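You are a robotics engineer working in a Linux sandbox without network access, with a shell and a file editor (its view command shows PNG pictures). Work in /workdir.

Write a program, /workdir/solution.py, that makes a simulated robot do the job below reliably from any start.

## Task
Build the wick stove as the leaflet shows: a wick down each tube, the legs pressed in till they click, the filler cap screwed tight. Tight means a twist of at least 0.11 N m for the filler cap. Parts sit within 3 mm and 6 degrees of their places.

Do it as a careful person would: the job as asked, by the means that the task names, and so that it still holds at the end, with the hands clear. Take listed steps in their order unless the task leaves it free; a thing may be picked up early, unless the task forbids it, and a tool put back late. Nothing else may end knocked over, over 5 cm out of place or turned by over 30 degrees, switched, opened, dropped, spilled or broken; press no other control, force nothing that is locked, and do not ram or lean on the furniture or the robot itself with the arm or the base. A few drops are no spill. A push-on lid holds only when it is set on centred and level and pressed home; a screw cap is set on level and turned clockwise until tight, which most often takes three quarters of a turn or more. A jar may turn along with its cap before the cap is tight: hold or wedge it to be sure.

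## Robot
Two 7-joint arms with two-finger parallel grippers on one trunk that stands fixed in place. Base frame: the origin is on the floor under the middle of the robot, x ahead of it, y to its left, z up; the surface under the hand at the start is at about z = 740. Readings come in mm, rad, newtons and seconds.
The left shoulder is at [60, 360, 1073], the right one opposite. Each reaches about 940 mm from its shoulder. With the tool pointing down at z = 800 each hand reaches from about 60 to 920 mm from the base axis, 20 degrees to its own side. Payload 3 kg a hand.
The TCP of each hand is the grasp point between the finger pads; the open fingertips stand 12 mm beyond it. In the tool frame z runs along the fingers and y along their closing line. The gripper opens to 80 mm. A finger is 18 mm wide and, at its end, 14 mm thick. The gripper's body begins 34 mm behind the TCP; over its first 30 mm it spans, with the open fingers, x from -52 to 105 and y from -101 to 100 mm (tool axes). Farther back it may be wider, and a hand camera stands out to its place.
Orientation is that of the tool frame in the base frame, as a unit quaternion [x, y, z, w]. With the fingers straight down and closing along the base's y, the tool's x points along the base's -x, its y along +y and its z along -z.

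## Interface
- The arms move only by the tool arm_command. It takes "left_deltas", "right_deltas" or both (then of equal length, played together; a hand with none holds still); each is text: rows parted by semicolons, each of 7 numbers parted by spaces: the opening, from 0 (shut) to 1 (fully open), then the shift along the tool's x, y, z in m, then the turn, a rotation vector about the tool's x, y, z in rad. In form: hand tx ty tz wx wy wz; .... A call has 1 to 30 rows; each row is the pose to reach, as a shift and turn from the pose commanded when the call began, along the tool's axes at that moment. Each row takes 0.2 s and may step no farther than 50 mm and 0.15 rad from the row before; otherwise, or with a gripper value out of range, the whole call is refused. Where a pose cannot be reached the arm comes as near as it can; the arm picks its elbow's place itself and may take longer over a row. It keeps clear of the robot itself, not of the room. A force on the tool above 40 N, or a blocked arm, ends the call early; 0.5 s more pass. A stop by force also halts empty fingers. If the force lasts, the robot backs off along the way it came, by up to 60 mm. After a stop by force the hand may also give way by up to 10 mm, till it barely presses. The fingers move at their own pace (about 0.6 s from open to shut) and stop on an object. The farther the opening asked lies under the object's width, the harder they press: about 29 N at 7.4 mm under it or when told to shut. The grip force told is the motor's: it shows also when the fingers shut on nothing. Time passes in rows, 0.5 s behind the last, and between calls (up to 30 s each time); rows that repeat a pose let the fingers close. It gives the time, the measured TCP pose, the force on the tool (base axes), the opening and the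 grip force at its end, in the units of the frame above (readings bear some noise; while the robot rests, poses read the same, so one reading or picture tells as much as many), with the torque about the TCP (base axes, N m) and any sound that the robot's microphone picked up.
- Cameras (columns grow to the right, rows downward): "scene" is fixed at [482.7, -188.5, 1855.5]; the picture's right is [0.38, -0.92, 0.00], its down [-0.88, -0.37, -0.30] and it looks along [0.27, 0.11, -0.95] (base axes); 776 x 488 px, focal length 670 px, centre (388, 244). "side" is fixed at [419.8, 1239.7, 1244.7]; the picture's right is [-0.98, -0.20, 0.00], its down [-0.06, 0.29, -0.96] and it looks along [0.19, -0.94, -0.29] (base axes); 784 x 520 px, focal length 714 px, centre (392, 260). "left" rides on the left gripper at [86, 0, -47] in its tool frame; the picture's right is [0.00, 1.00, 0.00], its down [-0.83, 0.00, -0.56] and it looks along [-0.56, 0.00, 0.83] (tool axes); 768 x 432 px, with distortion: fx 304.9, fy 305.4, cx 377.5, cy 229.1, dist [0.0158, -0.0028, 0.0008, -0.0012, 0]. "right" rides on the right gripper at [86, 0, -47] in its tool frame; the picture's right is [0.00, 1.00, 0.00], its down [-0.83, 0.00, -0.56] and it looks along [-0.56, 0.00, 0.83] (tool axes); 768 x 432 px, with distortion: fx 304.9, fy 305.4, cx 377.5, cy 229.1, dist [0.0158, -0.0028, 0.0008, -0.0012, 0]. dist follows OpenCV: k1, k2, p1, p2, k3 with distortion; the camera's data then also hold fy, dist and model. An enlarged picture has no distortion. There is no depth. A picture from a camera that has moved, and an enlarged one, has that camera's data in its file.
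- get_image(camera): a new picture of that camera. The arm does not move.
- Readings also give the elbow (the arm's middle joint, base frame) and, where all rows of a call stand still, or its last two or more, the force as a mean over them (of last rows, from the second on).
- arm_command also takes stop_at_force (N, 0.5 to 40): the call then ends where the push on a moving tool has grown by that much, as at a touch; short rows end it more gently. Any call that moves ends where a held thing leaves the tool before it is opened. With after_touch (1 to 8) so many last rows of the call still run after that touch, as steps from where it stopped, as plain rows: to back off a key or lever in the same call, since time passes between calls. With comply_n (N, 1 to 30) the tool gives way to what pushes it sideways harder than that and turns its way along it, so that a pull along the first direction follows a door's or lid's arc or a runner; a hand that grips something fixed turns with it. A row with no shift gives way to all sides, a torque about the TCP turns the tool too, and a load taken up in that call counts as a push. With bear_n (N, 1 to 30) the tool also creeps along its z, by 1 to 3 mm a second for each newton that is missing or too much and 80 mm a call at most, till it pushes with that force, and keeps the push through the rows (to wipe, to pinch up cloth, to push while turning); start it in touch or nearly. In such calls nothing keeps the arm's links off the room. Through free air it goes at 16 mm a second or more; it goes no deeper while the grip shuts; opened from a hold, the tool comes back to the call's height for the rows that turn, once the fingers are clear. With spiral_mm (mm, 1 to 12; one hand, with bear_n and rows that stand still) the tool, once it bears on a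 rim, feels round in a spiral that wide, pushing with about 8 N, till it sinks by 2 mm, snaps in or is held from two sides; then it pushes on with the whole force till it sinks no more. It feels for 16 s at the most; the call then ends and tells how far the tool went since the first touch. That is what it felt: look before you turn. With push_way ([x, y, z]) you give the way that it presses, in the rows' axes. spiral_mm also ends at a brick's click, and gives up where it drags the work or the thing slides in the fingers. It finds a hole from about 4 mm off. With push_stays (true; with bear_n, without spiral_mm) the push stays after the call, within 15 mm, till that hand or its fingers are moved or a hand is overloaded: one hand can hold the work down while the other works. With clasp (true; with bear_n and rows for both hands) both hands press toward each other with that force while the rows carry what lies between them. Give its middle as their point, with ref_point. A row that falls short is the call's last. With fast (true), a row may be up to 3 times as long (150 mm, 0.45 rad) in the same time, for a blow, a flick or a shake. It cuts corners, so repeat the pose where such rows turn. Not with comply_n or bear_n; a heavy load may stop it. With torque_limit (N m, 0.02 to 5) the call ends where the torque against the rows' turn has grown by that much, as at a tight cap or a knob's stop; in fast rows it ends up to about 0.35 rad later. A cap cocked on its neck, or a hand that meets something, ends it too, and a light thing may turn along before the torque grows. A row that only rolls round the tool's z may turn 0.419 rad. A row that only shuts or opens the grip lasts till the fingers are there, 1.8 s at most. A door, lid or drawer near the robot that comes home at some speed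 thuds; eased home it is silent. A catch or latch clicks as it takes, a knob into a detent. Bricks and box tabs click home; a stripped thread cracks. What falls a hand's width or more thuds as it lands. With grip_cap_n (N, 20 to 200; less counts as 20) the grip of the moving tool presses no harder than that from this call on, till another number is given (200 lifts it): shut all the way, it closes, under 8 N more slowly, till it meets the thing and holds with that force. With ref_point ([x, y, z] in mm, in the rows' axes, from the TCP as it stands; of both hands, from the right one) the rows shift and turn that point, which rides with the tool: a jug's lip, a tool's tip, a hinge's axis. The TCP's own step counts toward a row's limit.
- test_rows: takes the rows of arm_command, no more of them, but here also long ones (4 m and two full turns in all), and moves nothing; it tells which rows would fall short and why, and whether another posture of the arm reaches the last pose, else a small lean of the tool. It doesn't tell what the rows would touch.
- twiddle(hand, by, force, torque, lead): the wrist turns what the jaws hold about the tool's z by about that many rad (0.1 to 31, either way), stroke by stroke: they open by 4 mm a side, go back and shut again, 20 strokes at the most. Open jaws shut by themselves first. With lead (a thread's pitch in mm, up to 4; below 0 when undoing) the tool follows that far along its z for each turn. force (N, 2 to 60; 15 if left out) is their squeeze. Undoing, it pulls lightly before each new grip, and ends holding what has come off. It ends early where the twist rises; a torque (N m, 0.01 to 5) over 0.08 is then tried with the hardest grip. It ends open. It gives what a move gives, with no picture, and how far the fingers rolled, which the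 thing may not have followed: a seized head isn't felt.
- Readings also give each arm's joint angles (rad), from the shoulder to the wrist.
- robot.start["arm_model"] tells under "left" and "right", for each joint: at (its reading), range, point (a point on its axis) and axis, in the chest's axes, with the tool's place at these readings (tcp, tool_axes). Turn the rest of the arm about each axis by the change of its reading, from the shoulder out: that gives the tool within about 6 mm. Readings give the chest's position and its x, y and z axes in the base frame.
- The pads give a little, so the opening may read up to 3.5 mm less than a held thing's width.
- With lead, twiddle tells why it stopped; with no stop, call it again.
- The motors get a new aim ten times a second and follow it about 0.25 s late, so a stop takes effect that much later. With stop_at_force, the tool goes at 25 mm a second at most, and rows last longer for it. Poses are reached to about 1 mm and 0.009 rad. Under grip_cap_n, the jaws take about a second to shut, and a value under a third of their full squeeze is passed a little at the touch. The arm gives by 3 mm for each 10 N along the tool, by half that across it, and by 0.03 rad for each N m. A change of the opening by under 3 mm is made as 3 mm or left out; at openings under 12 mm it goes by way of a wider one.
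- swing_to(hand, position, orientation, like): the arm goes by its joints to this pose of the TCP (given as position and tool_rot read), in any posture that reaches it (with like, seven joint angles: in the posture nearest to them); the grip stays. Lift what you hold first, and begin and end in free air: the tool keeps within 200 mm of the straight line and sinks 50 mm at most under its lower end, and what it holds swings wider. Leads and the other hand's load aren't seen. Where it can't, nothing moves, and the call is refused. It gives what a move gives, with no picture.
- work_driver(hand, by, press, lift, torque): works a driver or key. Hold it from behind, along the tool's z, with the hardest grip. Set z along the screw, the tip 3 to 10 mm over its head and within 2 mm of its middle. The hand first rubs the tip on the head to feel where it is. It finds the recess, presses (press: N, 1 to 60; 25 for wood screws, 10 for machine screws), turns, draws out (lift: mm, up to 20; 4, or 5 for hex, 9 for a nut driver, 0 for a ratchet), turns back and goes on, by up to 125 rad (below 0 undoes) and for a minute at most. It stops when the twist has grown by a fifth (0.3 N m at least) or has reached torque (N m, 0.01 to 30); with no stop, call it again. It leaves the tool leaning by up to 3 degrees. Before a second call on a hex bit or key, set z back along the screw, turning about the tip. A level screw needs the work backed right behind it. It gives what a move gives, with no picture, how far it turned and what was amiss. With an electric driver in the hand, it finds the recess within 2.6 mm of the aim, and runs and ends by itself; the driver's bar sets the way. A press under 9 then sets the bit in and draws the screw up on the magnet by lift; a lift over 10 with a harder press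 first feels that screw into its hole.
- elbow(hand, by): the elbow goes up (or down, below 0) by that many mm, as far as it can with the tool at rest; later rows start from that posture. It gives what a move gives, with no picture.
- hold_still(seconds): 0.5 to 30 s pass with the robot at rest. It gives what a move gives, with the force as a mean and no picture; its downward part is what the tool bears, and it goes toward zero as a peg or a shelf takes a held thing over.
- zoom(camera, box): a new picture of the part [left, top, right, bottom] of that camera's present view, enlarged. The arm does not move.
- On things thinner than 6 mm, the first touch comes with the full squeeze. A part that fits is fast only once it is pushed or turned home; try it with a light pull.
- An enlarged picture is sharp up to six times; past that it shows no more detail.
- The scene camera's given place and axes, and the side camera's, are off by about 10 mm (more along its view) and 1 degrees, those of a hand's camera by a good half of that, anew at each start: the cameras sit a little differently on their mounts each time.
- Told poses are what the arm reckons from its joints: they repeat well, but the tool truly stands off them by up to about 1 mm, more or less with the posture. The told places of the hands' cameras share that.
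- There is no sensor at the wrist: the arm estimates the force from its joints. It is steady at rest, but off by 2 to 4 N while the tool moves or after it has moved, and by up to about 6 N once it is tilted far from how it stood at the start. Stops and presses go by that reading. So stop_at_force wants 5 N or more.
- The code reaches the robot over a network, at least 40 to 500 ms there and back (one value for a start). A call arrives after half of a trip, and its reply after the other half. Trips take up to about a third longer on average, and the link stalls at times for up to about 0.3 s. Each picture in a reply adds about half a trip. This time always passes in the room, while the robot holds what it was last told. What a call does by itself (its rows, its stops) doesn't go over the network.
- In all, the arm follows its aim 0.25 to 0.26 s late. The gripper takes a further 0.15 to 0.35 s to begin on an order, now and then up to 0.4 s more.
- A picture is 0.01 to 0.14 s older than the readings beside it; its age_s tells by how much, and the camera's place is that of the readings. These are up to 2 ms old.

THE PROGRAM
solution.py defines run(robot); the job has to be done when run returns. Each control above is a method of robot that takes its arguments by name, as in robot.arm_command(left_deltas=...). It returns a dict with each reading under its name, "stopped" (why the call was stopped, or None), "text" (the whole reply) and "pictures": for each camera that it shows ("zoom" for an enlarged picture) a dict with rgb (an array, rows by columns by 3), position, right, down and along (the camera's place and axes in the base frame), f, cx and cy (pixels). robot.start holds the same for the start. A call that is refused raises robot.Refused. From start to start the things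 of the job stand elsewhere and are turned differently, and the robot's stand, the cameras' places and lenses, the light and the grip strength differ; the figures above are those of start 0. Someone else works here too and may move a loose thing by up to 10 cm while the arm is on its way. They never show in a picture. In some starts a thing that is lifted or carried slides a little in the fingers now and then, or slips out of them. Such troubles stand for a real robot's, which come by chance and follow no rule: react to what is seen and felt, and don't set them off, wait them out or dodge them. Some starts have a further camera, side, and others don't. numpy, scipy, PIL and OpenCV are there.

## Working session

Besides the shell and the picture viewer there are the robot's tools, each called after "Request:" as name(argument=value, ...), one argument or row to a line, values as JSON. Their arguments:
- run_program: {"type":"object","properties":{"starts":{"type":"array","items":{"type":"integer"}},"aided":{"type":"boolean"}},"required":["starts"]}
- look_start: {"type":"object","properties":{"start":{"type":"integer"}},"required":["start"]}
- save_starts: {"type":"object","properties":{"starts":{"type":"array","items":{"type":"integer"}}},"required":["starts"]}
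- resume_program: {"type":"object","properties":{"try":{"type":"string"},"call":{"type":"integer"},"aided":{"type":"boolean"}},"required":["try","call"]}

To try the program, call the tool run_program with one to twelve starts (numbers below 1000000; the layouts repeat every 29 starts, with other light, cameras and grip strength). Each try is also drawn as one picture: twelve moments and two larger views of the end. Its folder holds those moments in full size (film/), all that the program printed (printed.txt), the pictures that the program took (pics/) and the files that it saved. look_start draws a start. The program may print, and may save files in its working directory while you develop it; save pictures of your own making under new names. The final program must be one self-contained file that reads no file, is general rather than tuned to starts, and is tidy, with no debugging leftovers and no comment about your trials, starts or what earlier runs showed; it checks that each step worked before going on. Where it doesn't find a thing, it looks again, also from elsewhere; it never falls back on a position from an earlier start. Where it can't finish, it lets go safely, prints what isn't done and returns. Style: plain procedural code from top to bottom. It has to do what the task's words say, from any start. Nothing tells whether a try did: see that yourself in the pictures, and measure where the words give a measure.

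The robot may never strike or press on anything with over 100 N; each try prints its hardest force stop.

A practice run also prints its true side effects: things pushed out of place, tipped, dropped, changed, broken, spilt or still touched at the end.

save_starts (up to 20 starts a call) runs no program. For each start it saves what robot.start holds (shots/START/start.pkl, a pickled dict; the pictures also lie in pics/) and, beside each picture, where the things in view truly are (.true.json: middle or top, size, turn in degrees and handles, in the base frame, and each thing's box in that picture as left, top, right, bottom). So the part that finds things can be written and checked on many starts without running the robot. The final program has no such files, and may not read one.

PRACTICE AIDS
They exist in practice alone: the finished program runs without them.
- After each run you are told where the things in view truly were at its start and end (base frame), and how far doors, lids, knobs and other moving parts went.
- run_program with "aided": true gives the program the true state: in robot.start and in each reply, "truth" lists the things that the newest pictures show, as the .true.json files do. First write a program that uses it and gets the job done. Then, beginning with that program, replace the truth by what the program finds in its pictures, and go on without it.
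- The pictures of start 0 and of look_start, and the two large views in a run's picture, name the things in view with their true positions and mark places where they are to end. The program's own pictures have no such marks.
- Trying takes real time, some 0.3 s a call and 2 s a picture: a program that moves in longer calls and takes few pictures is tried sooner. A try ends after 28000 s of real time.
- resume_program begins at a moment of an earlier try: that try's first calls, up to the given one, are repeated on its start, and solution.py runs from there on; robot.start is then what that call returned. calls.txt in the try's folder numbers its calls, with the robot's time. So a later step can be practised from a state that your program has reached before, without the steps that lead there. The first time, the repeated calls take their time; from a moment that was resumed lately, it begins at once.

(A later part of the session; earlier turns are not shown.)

View /workdir/tmp/a.png

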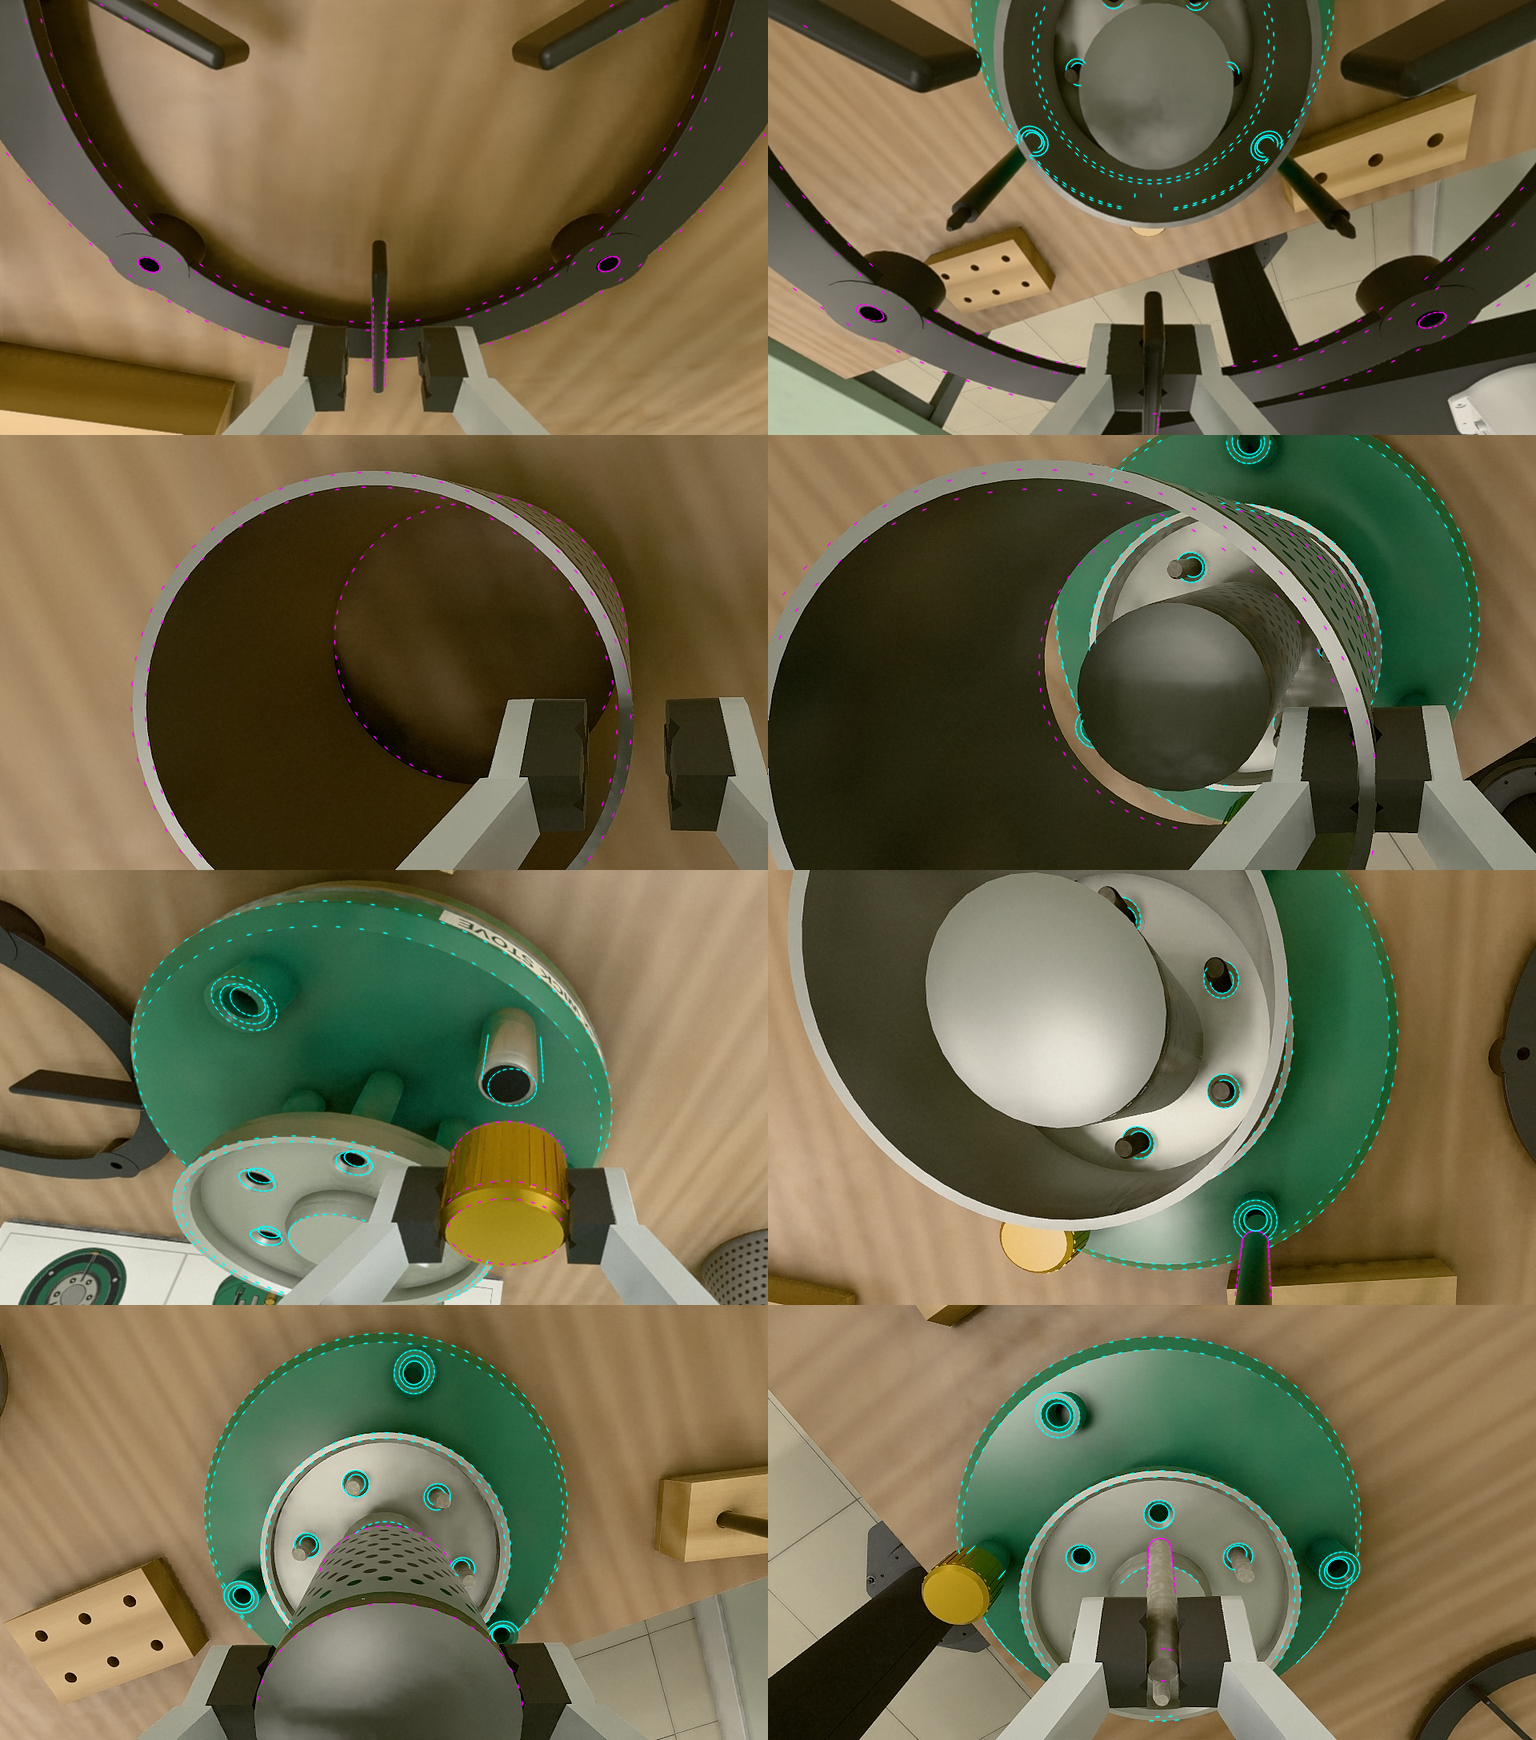

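```bash
cd /workdir && cat build.sh && wc -l src/* && cat src/a_geom.py src/b_model.py src/c_world.py
```

```text
cd /workdir; cat src/[a-y]_*.py > final.py; if [ "$1" = final ]; then cp final.py solution.py; else cat final.py src/z_dev.py $1 > solution.py; fi; python -m py_compile solution.py; wc -l final.py
   67 src/a_geom.py
   46 src/b_model.py
   95 src/c_world.py
  105 src/d_arm.py
  205 src/e_sight.py
   72 src/f_look.py
  251 src/g_job.py
   58 src/z_dev.py
  899 total
import cv2
import numpy as np
from scipy.optimize import least_squares
from scipy.spatial.transform import Rotation

TABLE = 740.0
UP = np.array([0.0, 0.0, 1.0])


def frame(position=(0, 0, 0), turn=(0, 0, 0)):
    pose = np.eye(4)
    pose[:3, :3] = Rotation.from_rotvec(turn).as_matrix()
    pose[:3, 3] = position
    return pose


def upright(x=0, y=0, z=0, yaw=0):
    return frame((x, y, z), (0, 0, yaw))


def inverse(pose):
    return np.linalg.inv(pose)


def apply(pose, points):
    return np.asarray(points) @ pose[:3, :3].T + pose[:3, 3]


def yaw_of(pose):
    return np.arctan2(pose[1, 0], pose[0, 0])


def turn_of(pose):
    return Rotation.from_matrix(pose[:3, :3]).as_rotvec()


def length(vectors):
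    return np.linalg.norm(vectors, axis=-1)


def unit(vectors):
    return vectors / (length(vectors)[..., None] + 1e-9)


def polar(radius, degrees):
    return radius * np.cos(np.radians(degrees)), radius * np.sin(np.radians(degrees))


def circle(x, y, z, radius):
    a = np.linspace(0, 2 * np.pi, int(8 * np.sqrt(radius)), endpoint=False)
    return np.c_[x + radius * np.cos(a), y + radius * np.sin(a), z + 0 * a, -np.sin(a), np.cos(a), 0 * a, 0 * a]


def line(start, end, aside=0.0):
    way = np.subtract(end, start)
    count = int(2 * np.sqrt(length(way)))
    along = (np.arange(count) + 0.5) / count
    return np.c_[start + along[:, None] * way, np.tile([*unit(way), aside], (count, 1))]


def flanks(x, y, radius, bottom, top):
    return np.vstack([line((x, y, bottom), (x, y, top), side * radius) for side in (1, -1)])


def rectangle(x, y, z):
    corners = [(x, y, z), (-x, y, z), (-x, -y, z), (x, -y, z)]
    return np.vstack([line(corners[i - 1], corners[i]) for i in range(4)])


def mouth(x, y, z, outer, inner, depth):
    return np.vstack([circle(x, y, z, outer), circle(x, y, z - depth, inner)])


def shape(edges, solids, repeats=0):
    return dict(edges=np.vstack(edges), solids=solids, repeats=repeats)


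TUBES = [polar(41, 30 + 60 * i) for i in range(6)]
SOCKETS = [polar(95, 60 + 120 * i) for i in range(3)]
WICK_HOLES = [(x, y) for x in (-40, 0, 40) for y in (-20, 20)]
LEG_HOLES = [(x, 0) for x in (-45, 0, 45)]
NECK = circle(97, 0, 85.3, 8.4)
SHAPES = {
    'tank': shape(
        [circle(0, 0, 103.1, 62.5), circle(0, 0, 103.1, 59.9), circle(0, 0, 104, 21), mouth(0, 0, 50, 113, 119.7, 8.3),
         NECK, flanks(97, 0, 11, 52, 82)]
        + [mouth(x, y, 95.4, 6.5, 4.4, 2.3) for x, y in TUBES]
        + [mouth(x, y, 70.1, 7.8, 5.7, 2) for x, y in SOCKETS] + [circle(x, y, 70.1, 10.5) for x, y in SOCKETS],
        [(0, 0, 0, 119.7, 0, 41.7), (0, 0, 0, 113, 0, 50), (0, 0, 0, 62.5, 50, 92), (0, 0, 59, 62.5, 92, 103),
         (0, 0, 0, 23.5, 92, 101), (97, 0, 0, 11, 50, 84)] + [(x, y, 0, 10.5, 50, 68) for x, y in SOCKETS], 1),
    'ring': shape(
        [circle(0, 0, z, r) for z in (10, 14) for r in (84, 105.4)] + [circle(x, y, 14, 3.5) for x, y in SOCKETS]
        + [line((*polar(48, a), 28.7), (*polar(102, a), 28.7), side) for a in (0, 120, 240) for side in (-2.4, 2.4)],
        [(0, 0, 84, 105.4, 10, 14)] + [(x, y, 0, 12, 0, 14) for x, y in SOCKETS], 3),
    'large sleeve': shape(
        [circle(0, 0, z, r) for z in (0, 70.4) for r in (53.7, 56.9)] + [flanks(0, 0, 56.9, 0, 70)],
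        [(0, 0, 53.7, 56.9, 0, 70.4)]),
    'leg block': shape([rectangle(70, 28, 30)] + [circle(x, y, 30, 6.3) for x, y in LEG_HOLES], [], 2),
    'wick block': shape([rectangle(62, 40, 26)] + [circle(x, y, 26, 5) for x, y in WICK_HOLES], [], 2),
    'small sleeve': shape([circle(0, 0, 0, 28), circle(0, 0, 69, 28), flanks(0, 0, 28, 0, 69)], [(0, 0, 0, 28, 0, 69)]),
    'cap': shape([circle(0, 0, 0.5, 16), mouth(0, 0, 22, 14, 15.7, 3.3), flanks(0, 0, 16.1, 1, 18)],
                 [(0, 0, 0, 15.7, 0.5, 18.7), (0, 0, 0, 14, 1, 22)]),
    'wick': shape([circle(0, 0, 2, 4), circle(0, 0, 61, 4), flanks(0, 0, 4, 2, 61)], [(0, 0, 0, 4, 2, 61)]),
    'leg': shape([circle(0, 0, 2, 5.5), circle(0, 0, 117.5, 5.5), flanks(0, 0, 5.5, 2, 117), flanks(0, 0, 3, 118, 127)],
                 [(0, 0, 0, 5.5, 2, 117.5), (0, 0, 0, 3, 117, 130)]),
}
COLOURS = {
    'tank': (circle(0, 0, 50, 108), (0, -9, -9), (9, -0.2, 9)),
    'ring': (circle(0, 0, 14, 95), (0, -9, -9), (0.8, 0.22, 9)),
    'large sleeve': (circle(0, 0, 70.4, 55.3), (0.6, -0.25, -9), (9, 0.2, 9)),
    'small sleeve': (circle(0, 0, 70, 20), (0.6, -0.25, -9), (9, 0.16, 9)),
    'cap': (circle(0, 0, 21, 14), (0.4, 0.18, 0.45), (9, 9, 9)),
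}

SIDES = {'left': 1, 'right': -1}
readings = {}
openings = {}
mounts = {}
things = {}


class Trouble(Exception):
    """A step did not work."""


def kind(name):
    return name.rstrip(' 123456')


def where(name):
    if name == 'room':
        return np.eye(4)
    if name in SIDES:
        return frame(readings[name + '_position'], Rotation.from_quat(readings[name + '_tool_rot']).as_rotvec())
    holder, pose = things[name]
    return where(holder) @ pose


def note(name, pose, holder=None):
    holder = holder or things[name][0]
    things[name] = holder, inverse(where(holder)) @ pose


def held_by(holder):
    return [name for name in things if things[name][0] == holder]


def family(name):
    return [name] + [member for child in held_by(name) for member in family(child)]


def known():
    return [name for root in ('room', *SIDES) for name in family(root)[1:]]


def outline(name):
    return apply(where(name), SHAPES[kind(name)]['edges'][:, :3])


def raised(pose, height):
    return upright(z=height) @ pose


def apart(first, second):
    return length(first[:3, 3] - second[:3, 3])


def cells(points):
    return np.round((points[..., :2] + (0, 1000)) / 2).clip(0, 999).astype(np.int32)


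def height_map(skip, margin):
    heights = np.full((1000, 1000), TABLE, np.float32)
    for name in set(family('room')[1:]) - set(family(skip)):
        pose = where(name)
        pieces = [(apply(pose, mouth(x, y, top, outer, outer, top - bottom)[:, :3]), inner)
                  for x, y, inner, outer, bottom, top in SHAPES[kind(name)]['solids']]
        for points, inner in pieces or [(outline(name), 0)]:
            layer = np.zeros_like(heights)
            cv2.fillConvexPoly(layer, cv2.convexHull(cells(points)), float(points[:, 2].max()))
            if inner and abs(pose[2, 2]) > 0.99:
                cv2.circle(layer, cells(points.mean(0)).tolist(), int(inner / 2), 0, -1)
            heights = np.maximum(heights, layer)
    return cv2.dilate(heights, cv2.getStructuringElement(cv2.MORPH_ELLIPSE, (margin | 1, margin | 1)))


def box_points(x, y, z, spacing):
    axes = [np.linspace(low, high, 2 + int((high - low) / spacing)) for low, high in (x, y, z)]
    return np.stack(np.meshgrid(*axes), -1).reshape(-1, 3)


def hand_points(opening):
    half = opening / 2
    finger = np.vstack([box_points((-9, 9), (half, half + 14), (-8, 12), 6),
                        box_points((-10, 10), (half, half + 20), (-18, -9), 8),
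                        box_points((-11, 11), (half, half + 27), (-34, -19), 10)])
    return np.vstack([finger, finger * (1, -1, 1),
                      box_points((-22, 22), (-101, 101), (-44, -34), 11),
                      box_points((-32, 32), (-101, 101), (-64, -54), 14),
                      box_points((-52, -20), (-35, 35), (-90, -47), 14),
                      box_points((35, 107), (-45, 45), (-78, -44), 14),
                      box_points((-55, 55), (-55, 55), (-200, -100), 30)])


def clearance(heights, points, pose):
    points = apply(pose, points)
    column, row = cells(points).T
    return (points[:, 2] - heights[row, column]).min()
```

```bash
cd /workdir && cat src/d_arm.py src/e_sight.py
```

```text
def shoulder(hand):
    return np.array(readings['chest position']) + (60, 360 * SIDES[hand], 0)


def bearing(hand, position):
    way = position[:2] - shoulder(hand)[:2]
    return np.arctan2(way[1], way[0])


def tool_pose(position, heading, tilt):
    return upright(*position, heading) @ frame(turn=(0, -np.radians(tilt), 0)) @ np.diag([1, -1, -1, 1])


def facing(hand, position, tilt, swivel=0):
    return tool_pose(position, bearing(hand, position) + SIDES[hand] * np.radians(swivel), tilt)


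def lean_and_swivel(hand, pose):
    axis = np.cross(-UP, pose[:3, 2])
    lean = unit(axis) * np.arctan2(length(axis), -pose[2, 2])
    swivel = np.degrees(yaw_of(frame(turn=-lean) @ pose) - bearing(hand, pose[:3, 3])) * SIDES[hand]
    return lean, (swivel + 45) % 360 - 45


def overreach(hand, pose):
    flange = pose[:3, 3] - 207 * pose[:3, 2] - shoulder(hand)
    along = flange @ pose[:3, 2]
    return np.hypot(length(flange - along * pose[:3, 2]) - 88, along) - 709


def within_reach(hand, pose):
    pose = pose.copy()
    while overreach(hand, pose) > 0:
        pose[:2, 3] -= unit(pose[:2, 3] - shoulder(hand)[:2]) * (overreach(hand, pose) + 0.1)
    return pose


def command(robot, hand, poses, **options):
    back = inverse(where(hand))
    rows = [(openings[hand] / 80, *(back @ pose)[:3, 3] / 1000, *turn_of(back @ pose)) for pose in poses]
    text = ';'.join(' '.join(f'{value:.6f}' for value in row) for row in rows)
    readings.update(robot.arm_command(**{hand + '_deltas': text}, **options))
    if held_by(hand) and readings[hand + '_width'] < 1.5:
        raise Trouble(f'the {held_by(hand)[0]} slipped out of the {hand} hand')
    return readings['stopped']


def path(hand, goal, stride):
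    start = where(hand)
    (first_lean, first_swivel), (last_lean, last_swivel) = lean_and_swivel(hand, start), lean_and_swivel(hand, goal)
    first = np.r_[start[:3, 3], first_lean, bearing(hand, start[:3, 3]) + SIDES[hand] * np.radians(first_swivel)]
    last = np.r_[goal[:3, 3], last_lean, bearing(hand, goal[:3, 3]) + SIDES[hand] * np.radians(last_swivel)]
    count = 1 + int(max(apart(start, goal) / stride, length((last - first)[3:]) / 0.125))
    return [within_reach(hand, frame(step[:3], step[3:6]) @ tool_pose((0, 0, 0), step[6], 0))
            for step in np.linspace(first, last, count + 1)[1:]]


def move(robot, hand, goal, stride=35):
    poses = path(hand, goal, stride)
    if command(robot, hand, poses[:22]):
        raise Trouble(f'the {hand} arm was stopped: {readings["stopped"]}')
    if len(poses) > 22:
        move(robot, hand, goal, stride)


def feel(robot, hand, goal, force=7):
    return command(robot, hand, path(hand, goal, max(3, apart(where(hand), goal) / 28)), stop_at_force=force)


def set_jaws(robot, hand, opening):
    openings[hand] = opening
    command(robot, hand, [where(hand)] * 2)
    return readings[hand + '_width']


def travel_height(hand):
    hanging = max([20] + [where(hand)[2, 3] - outline(name)[:, 2].min() for name in held_by(hand)])
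    return max([TABLE + 137] + [outline(name)[:, 2].max() for name in family('room')[1:]]) + hanging + 16


def rise(robot, hand):
    lift = travel_height(hand) - where(hand)[2, 3]
    if lift > 2:
        move(robot, hand, raised(where(hand), lift), 20)


def travel(robot, hand, goal, opening=None):
    rise(robot, hand)
    openings[hand] = opening or openings[hand]
    drop = travel_height(hand) - goal[2, 3]
    if drop > 2:
        move(robot, hand, raised(goal, drop))
    move(robot, hand, goal)


def park(robot, hand):
    rest = facing(hand, (600, 20 + 400 * SIDES[hand], TABLE + 320), 20)
    if apart(where(hand), rest) > 10:
        travel(robot, hand, rest)


def make_way(robot, hand):
    park(robot, 'left' if hand == 'right' else 'right')


CAMERA = np.array([[0, -0.827, -0.562, 86], [1, 0, 0, 0], [0, -0.562, 0.827, -47], [0, 0, 0, 1]])
ON_TABLE = (10, 10, 0, 0, 0, 0.1)
ANY_WAY = (20, 20, 20, 0.03, 0.03, 0.1)


def take_view(robot, hand, points=None):
    mount = mounts.get(hand, np.eye(4))
    lens = robot.start['pictures'][hand]
    size = np.array(lens['rgb'].shape[1::-1])
    low, high = 0 * size, size
    if points is not None:
        points = apply(inverse(where(hand) @ CAMERA @ mount), points)
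        pixels = points[:, :2] / points[:, 2:].clip(20) * lens['f'] + (lens['cx'], lens['cy'])
        low, high = (pixels.min(0) - 25).clip(0, size - 80), (pixels.max(0) + 25).clip(80, size)
    picture = robot.zoom(camera=hand, box=[int(value) for value in (*low, *high)])['pictures']['zoom']
    return make_view(hand, picture)


def make_view(hand, picture):
    axes = Rotation.from_matrix(np.c_[picture['right'], picture['down'], picture['along']])
    red, green, blue = cv2.split(np.float32(picture['rgb']) + 20)
    return dict(hand=hand, camera=frame(picture['position'], axes.as_rotvec()) @ mounts.get(hand, np.eye(4)),
                f=picture['f'], centre=np.float32([picture['cx'], picture['cy']]),
                tones=cv2.merge([(red + green + blue) / 3, 1.5 * (red - green), 1.2 * (green - blue)]))


def project(view, edges, poses):
    seen_from = np.float32(inverse(view['camera']) @ poses)
    edges, axes = np.float32(edges), seen_from[..., :3, :3].swapaxes(-1, -2)
    points, tangents = edges[:, :3] @ axes + seen_from[..., None, :3, 3], edges[:, 3:6] @ axes
    points += unit(np.cross(points, tangents)) * edges[:, 6:]
    pixels = points[..., :2] / points[..., 2:].clip(1) * view['f'] + view['centre']
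    return pixels, unit(np.cross(points, tangents)[..., :2]), points


def sample(image, pixels):
    return cv2.remap(image, np.float32(pixels), None, cv2.INTER_LINEAR, borderMode=cv2.BORDER_REPLICATE)


def behind(view, points, pose, solids):
    camera = inverse(pose) @ view['camera']
    eye, rays = camera[:3, 3], points @ camera[:3, :3].T
    hidden = np.zeros(len(points), bool)
    for x, y, inner, outer, bottom, top in solids:
        offset = eye[:2] - (x, y)
        ends = np.sort(((bottom + 0.2, top - 0.2) - eye[2:]) / (rays[:, 2:] + 1e-9)).clip(0, 1)
        nearest = (-rays[:, :2] @ offset / (length(rays[:, :2]) ** 2 + 1e-9)).clip(*ends.T)
        radii = length(offset + np.c_[ends, nearest][..., None] * rays[:, None, :2])
        hidden |= (ends[:, 0] < ends[:, 1]) & (radii.min(1) < outer - 0.3) & (radii.max(1) > inner + 0.3)
    return hidden


def in_sight(view, edges, pose):
    pixels, _, points = project(view, edges, pose)
    shown = ((pixels > 3) & (pixels < np.array(view['tones'].shape[1::-1]) - 4)).all(1)
    half = readings[view['hand'] + '_width'] / 2
    fingers = [solid for side in (1, -1)
               for solid in ((0, side * (half + 7.5), 0, 10.5, -9, 13), (0, side * (half + 14), 0, 15, -40, -9))]
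    shown &= ~behind(view, points, where(view['hand']), fingers)
    for name in known():
        shown &= ~behind(view, points, where(name), SHAPES[kind(name)]['solids'])
    return edges[shown]


def edge_offsets(view, pixels, normals, reach):
    blur = max(0.8, reach / 8)
    tones = cv2.GaussianBlur(view['tones'], (0, 0), blur)
    offsets = np.linspace(-reach, reach, 33)
    spots = pixels[:, None] + normals[:, None] * offsets[:, None]
    light = sample(tones, spots)[..., 0].mean(1, keepdims=True)
    across, along = [length(sample(tones, spots + step) - sample(tones, spots - step)) / light
                     for step in (0.7 * blur * normals[:, None], 0.7 * blur * normals[:, None, ::-1] * (1, -1))]
    before, here, after = across[:, :-2], across[:, 1:-1], across[:, 2:]
    peaks = (here >= before) & (here > after) & (here > np.maximum(0.03, 1.7 * along[:, 1:-1]))
    exact = offsets[1:-1] + peaks * reach / 32 * (before - after) / np.minimum(before - 2 * here + after, -1e-6)
    best = np.arange(len(pixels)), np.argmax(peaks * np.sqrt(here) * np.exp(-(exact / reach) ** 2), 1)
    return exact[best], peaks[best]


def edges_of(name, whole=False):
    rows = []
    for member in family(name) if whole else [name]:
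        pose, edges = inverse(where(name)) @ where(member), SHAPES[kind(member)]['edges']
        rows.append(np.c_[apply(pose, edges[:, :3]), edges[:, 3:6] @ pose[:3, :3].T, edges[:, 6]])
    return np.vstack(rows)


def fit(view, name, freedom, reaches=(2.5, 1.5, 1, 0.8), pivot=None, whole=False):
    pivot = where(name) if pivot is None else pivot
    stiffness = (np.array(freedom) + 1e-6) ** -2.0
    total, edges = np.zeros(6), in_sight(view, edges_of(name, whole), where(name))
    if len(edges) < 12:
        return 0, 0
    for reach in reaches:
        pixels, normals, points = project(view, edges, where(name))
        scale = view['f'] / points[:, 2].mean()
        offsets, found = edge_offsets(view, pixels, normals, max(2, reach * scale))
        camera = inverse(pivot) @ view['camera']
        pulls = np.c_[normals, -(normals * points[:, :2]).sum(1) / points[:, 2]] @ camera[:3, :3].T
        slopes = np.c_[pulls, np.cross(apply(camera, points), pulls)] * view['f'] / points[:, 2:]
        step = np.zeros(6)
        for _ in range(5):
            weighted = slopes.T * found / (max(0.7, reach * scale / 3) ** 2 + (offsets - slopes @ step) ** 2)
            step = np.linalg.solve(weighted @ slopes + np.diag(stiffness), weighted @ offsets - stiffness * total)
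        total += step
        note(name, pivot @ frame(step[:3], step[3:]) @ inverse(pivot) @ where(name))
    return np.mean(found & (abs(offsets - slopes @ step) < max(1, 0.5 * scale))), len(edges)


def agreement(view, edges, poses, tolerance):
    depth = np.median((inverse(view['camera']) @ poses)[:, 2, 3]) - edges[:, 2].mean()
    blur = max(0.8, 0.4 * tolerance * view['f'] / max(depth, 80))
    tones = cv2.GaussianBlur(view['tones'], (0, 0), blur)
    gx, gy = cv2.Sobel(tones, -1, 1, 0, scale=blur / 8), cv2.Sobel(tones, -1, 0, 1, scale=blur / 8)
    xx, yy, xy = (gx * gx).sum(2), (gy * gy).sum(2), (gx * gy).sum(2)
    grain = cv2.merge([xx - yy, 2 * xy]) / (xx + yy + (0.025 * tones[..., 0]) ** 2)[..., None]
    grain = cv2.GaussianBlur(grain, (0, 0), blur)
    grain[[0, -1]] = grain[:, [0, -1]] = 0
    scores = []
    for batch in np.array_split(poses, 1 + len(poses) // 2000):
        pixels, normals, _ = project(view, edges, batch)
        (nx, ny), (cosine, sine) = normals.T, sample(grain, pixels).T
        scores.append((cosine * (nx * nx - ny * ny) + sine * 2 * nx * ny).mean(0))
    return np.concatenate(scores)


def poses_around(pose, span, step, yaws=(0,), lifts=(0,)):
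    steps = np.arange(-(span // step), span // step + 1) * step
    shifts = np.stack(np.meshgrid(steps, steps, lifts), -1).reshape(-1, 1, 3)
    poses = np.tile(np.float32([upright(yaw=yaw) @ pose for yaw in yaws]), (len(shifts), 1, 1, 1))
    poses[..., :3, 3] = pose[:3, 3] + shifts
    return poses.reshape(-1, 4, 4)


def thinned(edges, count):
    return edges[np.unique(np.linspace(0, len(edges) - 1, count).astype(int))]


def settle(view, name, span, turn):
    """Fit a thing that stands on the table within span and turn of its noted pose."""
    calibrated = view['hand'] in mounts
    yaws = np.arange(-turn, turn + 0.01, 0.05) if SHAPES[kind(name)]['repeats'] else [0]
    edges = in_sight(view, edges_of(name, True), where(name))
    if len(edges) < 20:
        return 0, 0
    poses = poses_around(where(name), span, 3, yaws, [0] if calibrated else range(-24, 25, 6))
    scores = agreement(view, thinned(edges, 60), poses, 3)
    poses = poses[np.argsort(-scores)[:1000]]
    best = poses[agreement(view, edges, poses, 3).argmax()]
    note(name, frame(best[:3, 3], turn_of(best)))
    if not calibrated:
        fit(view, name, ANY_WAY, (5, 4, 3))
    return fit(view, name, ON_TABLE if calibrated else ANY_WAY, whole=name.endswith('block'))


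def colour_fits(view, name):
    if kind(name) not in COLOURS:
        return True
    spots, low, high = COLOURS[kind(name)]
    spots = in_sight(view, spots, where(name))
    if not len(spots):
        return False
    tones = sample(view['tones'], project(view, spots, where(name))[0][None])[0]
    colour = np.median(np.c_[tones[:, 0] / np.median(view['tones'][..., 0]), tones[:, 1:] / tones[:, :1]], 0)
    return bool(((colour > low) & (colour < high)).all())


def find_neck(view):
    """Of the three ways in which the tank fits the picture, take the one that puts the filler neck right."""
    pose, scores = where('tank'), []
    for third in range(3):
        note('tank', pose @ upright(yaw=third * 2 * np.pi / 3))
        edges = in_sight(view, NECK, where('tank'))
        scores.append(agreement(view, edges, where('tank')[None], 1)[0] if len(edges) > len(NECK) / 2 else 0)
    note('tank', pose @ upright(yaw=np.argmax(scores) * 2 * np.pi / 3))
    return max(scores) > 0.45


def search(view, name):
    """Look for a thing all over the picture and note where it stands."""
    repeats = SHAPES[kind(name)]['repeats']
    heights = height_map(name, 1)
    before = things[name]
    note(name, upright(*view['camera'][:2, 3], TABLE, yaw_of(before[1])), 'room')
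    edges = edges_of(name, True)
    edges = edges[edges[:, 2] > 12]
    poses = poses_around(where(name), 600, 5, np.arange(-1.55, 1.6, 0.1) if repeats == 2 else [0])
    column, row = cells(poses[:, :3, 3]).T
    middle = project(view, np.array([[0, 0, edges[:, 2].max(), 1, 0, 0, 0]]), poses)[0][:, 0]
    poses = poses[(heights[row, column] == TABLE) & ((middle > 0) & (middle < view['tones'].shape[1::-1])).all(1)]
    for count in (30, 300):
        poses = poses[np.argsort(-agreement(view, thinned(edges, count), poses, 5))[:8000]] if len(poses) else poses
    best, best_support = before, 0.62
    for _ in range(4):
        if len(poses):
            note(name, np.float64(poses[0]))
            support, count = settle(view, name, 6, 0.1 if repeats in (0, 2) else np.pi / 3)
            support *= min(1, count / (0.5 * len(edges_of(name)))) * colour_fits(view, name)
            if support > best_support and (name != 'tank' or held_by(name) or find_neck(view)):
                best, best_support = things[name], support
            poses = poses[length(poses[:, :2, 3] - poses[0, :2, 3]) > 15]
    things[name] = best
    return best is not before
```

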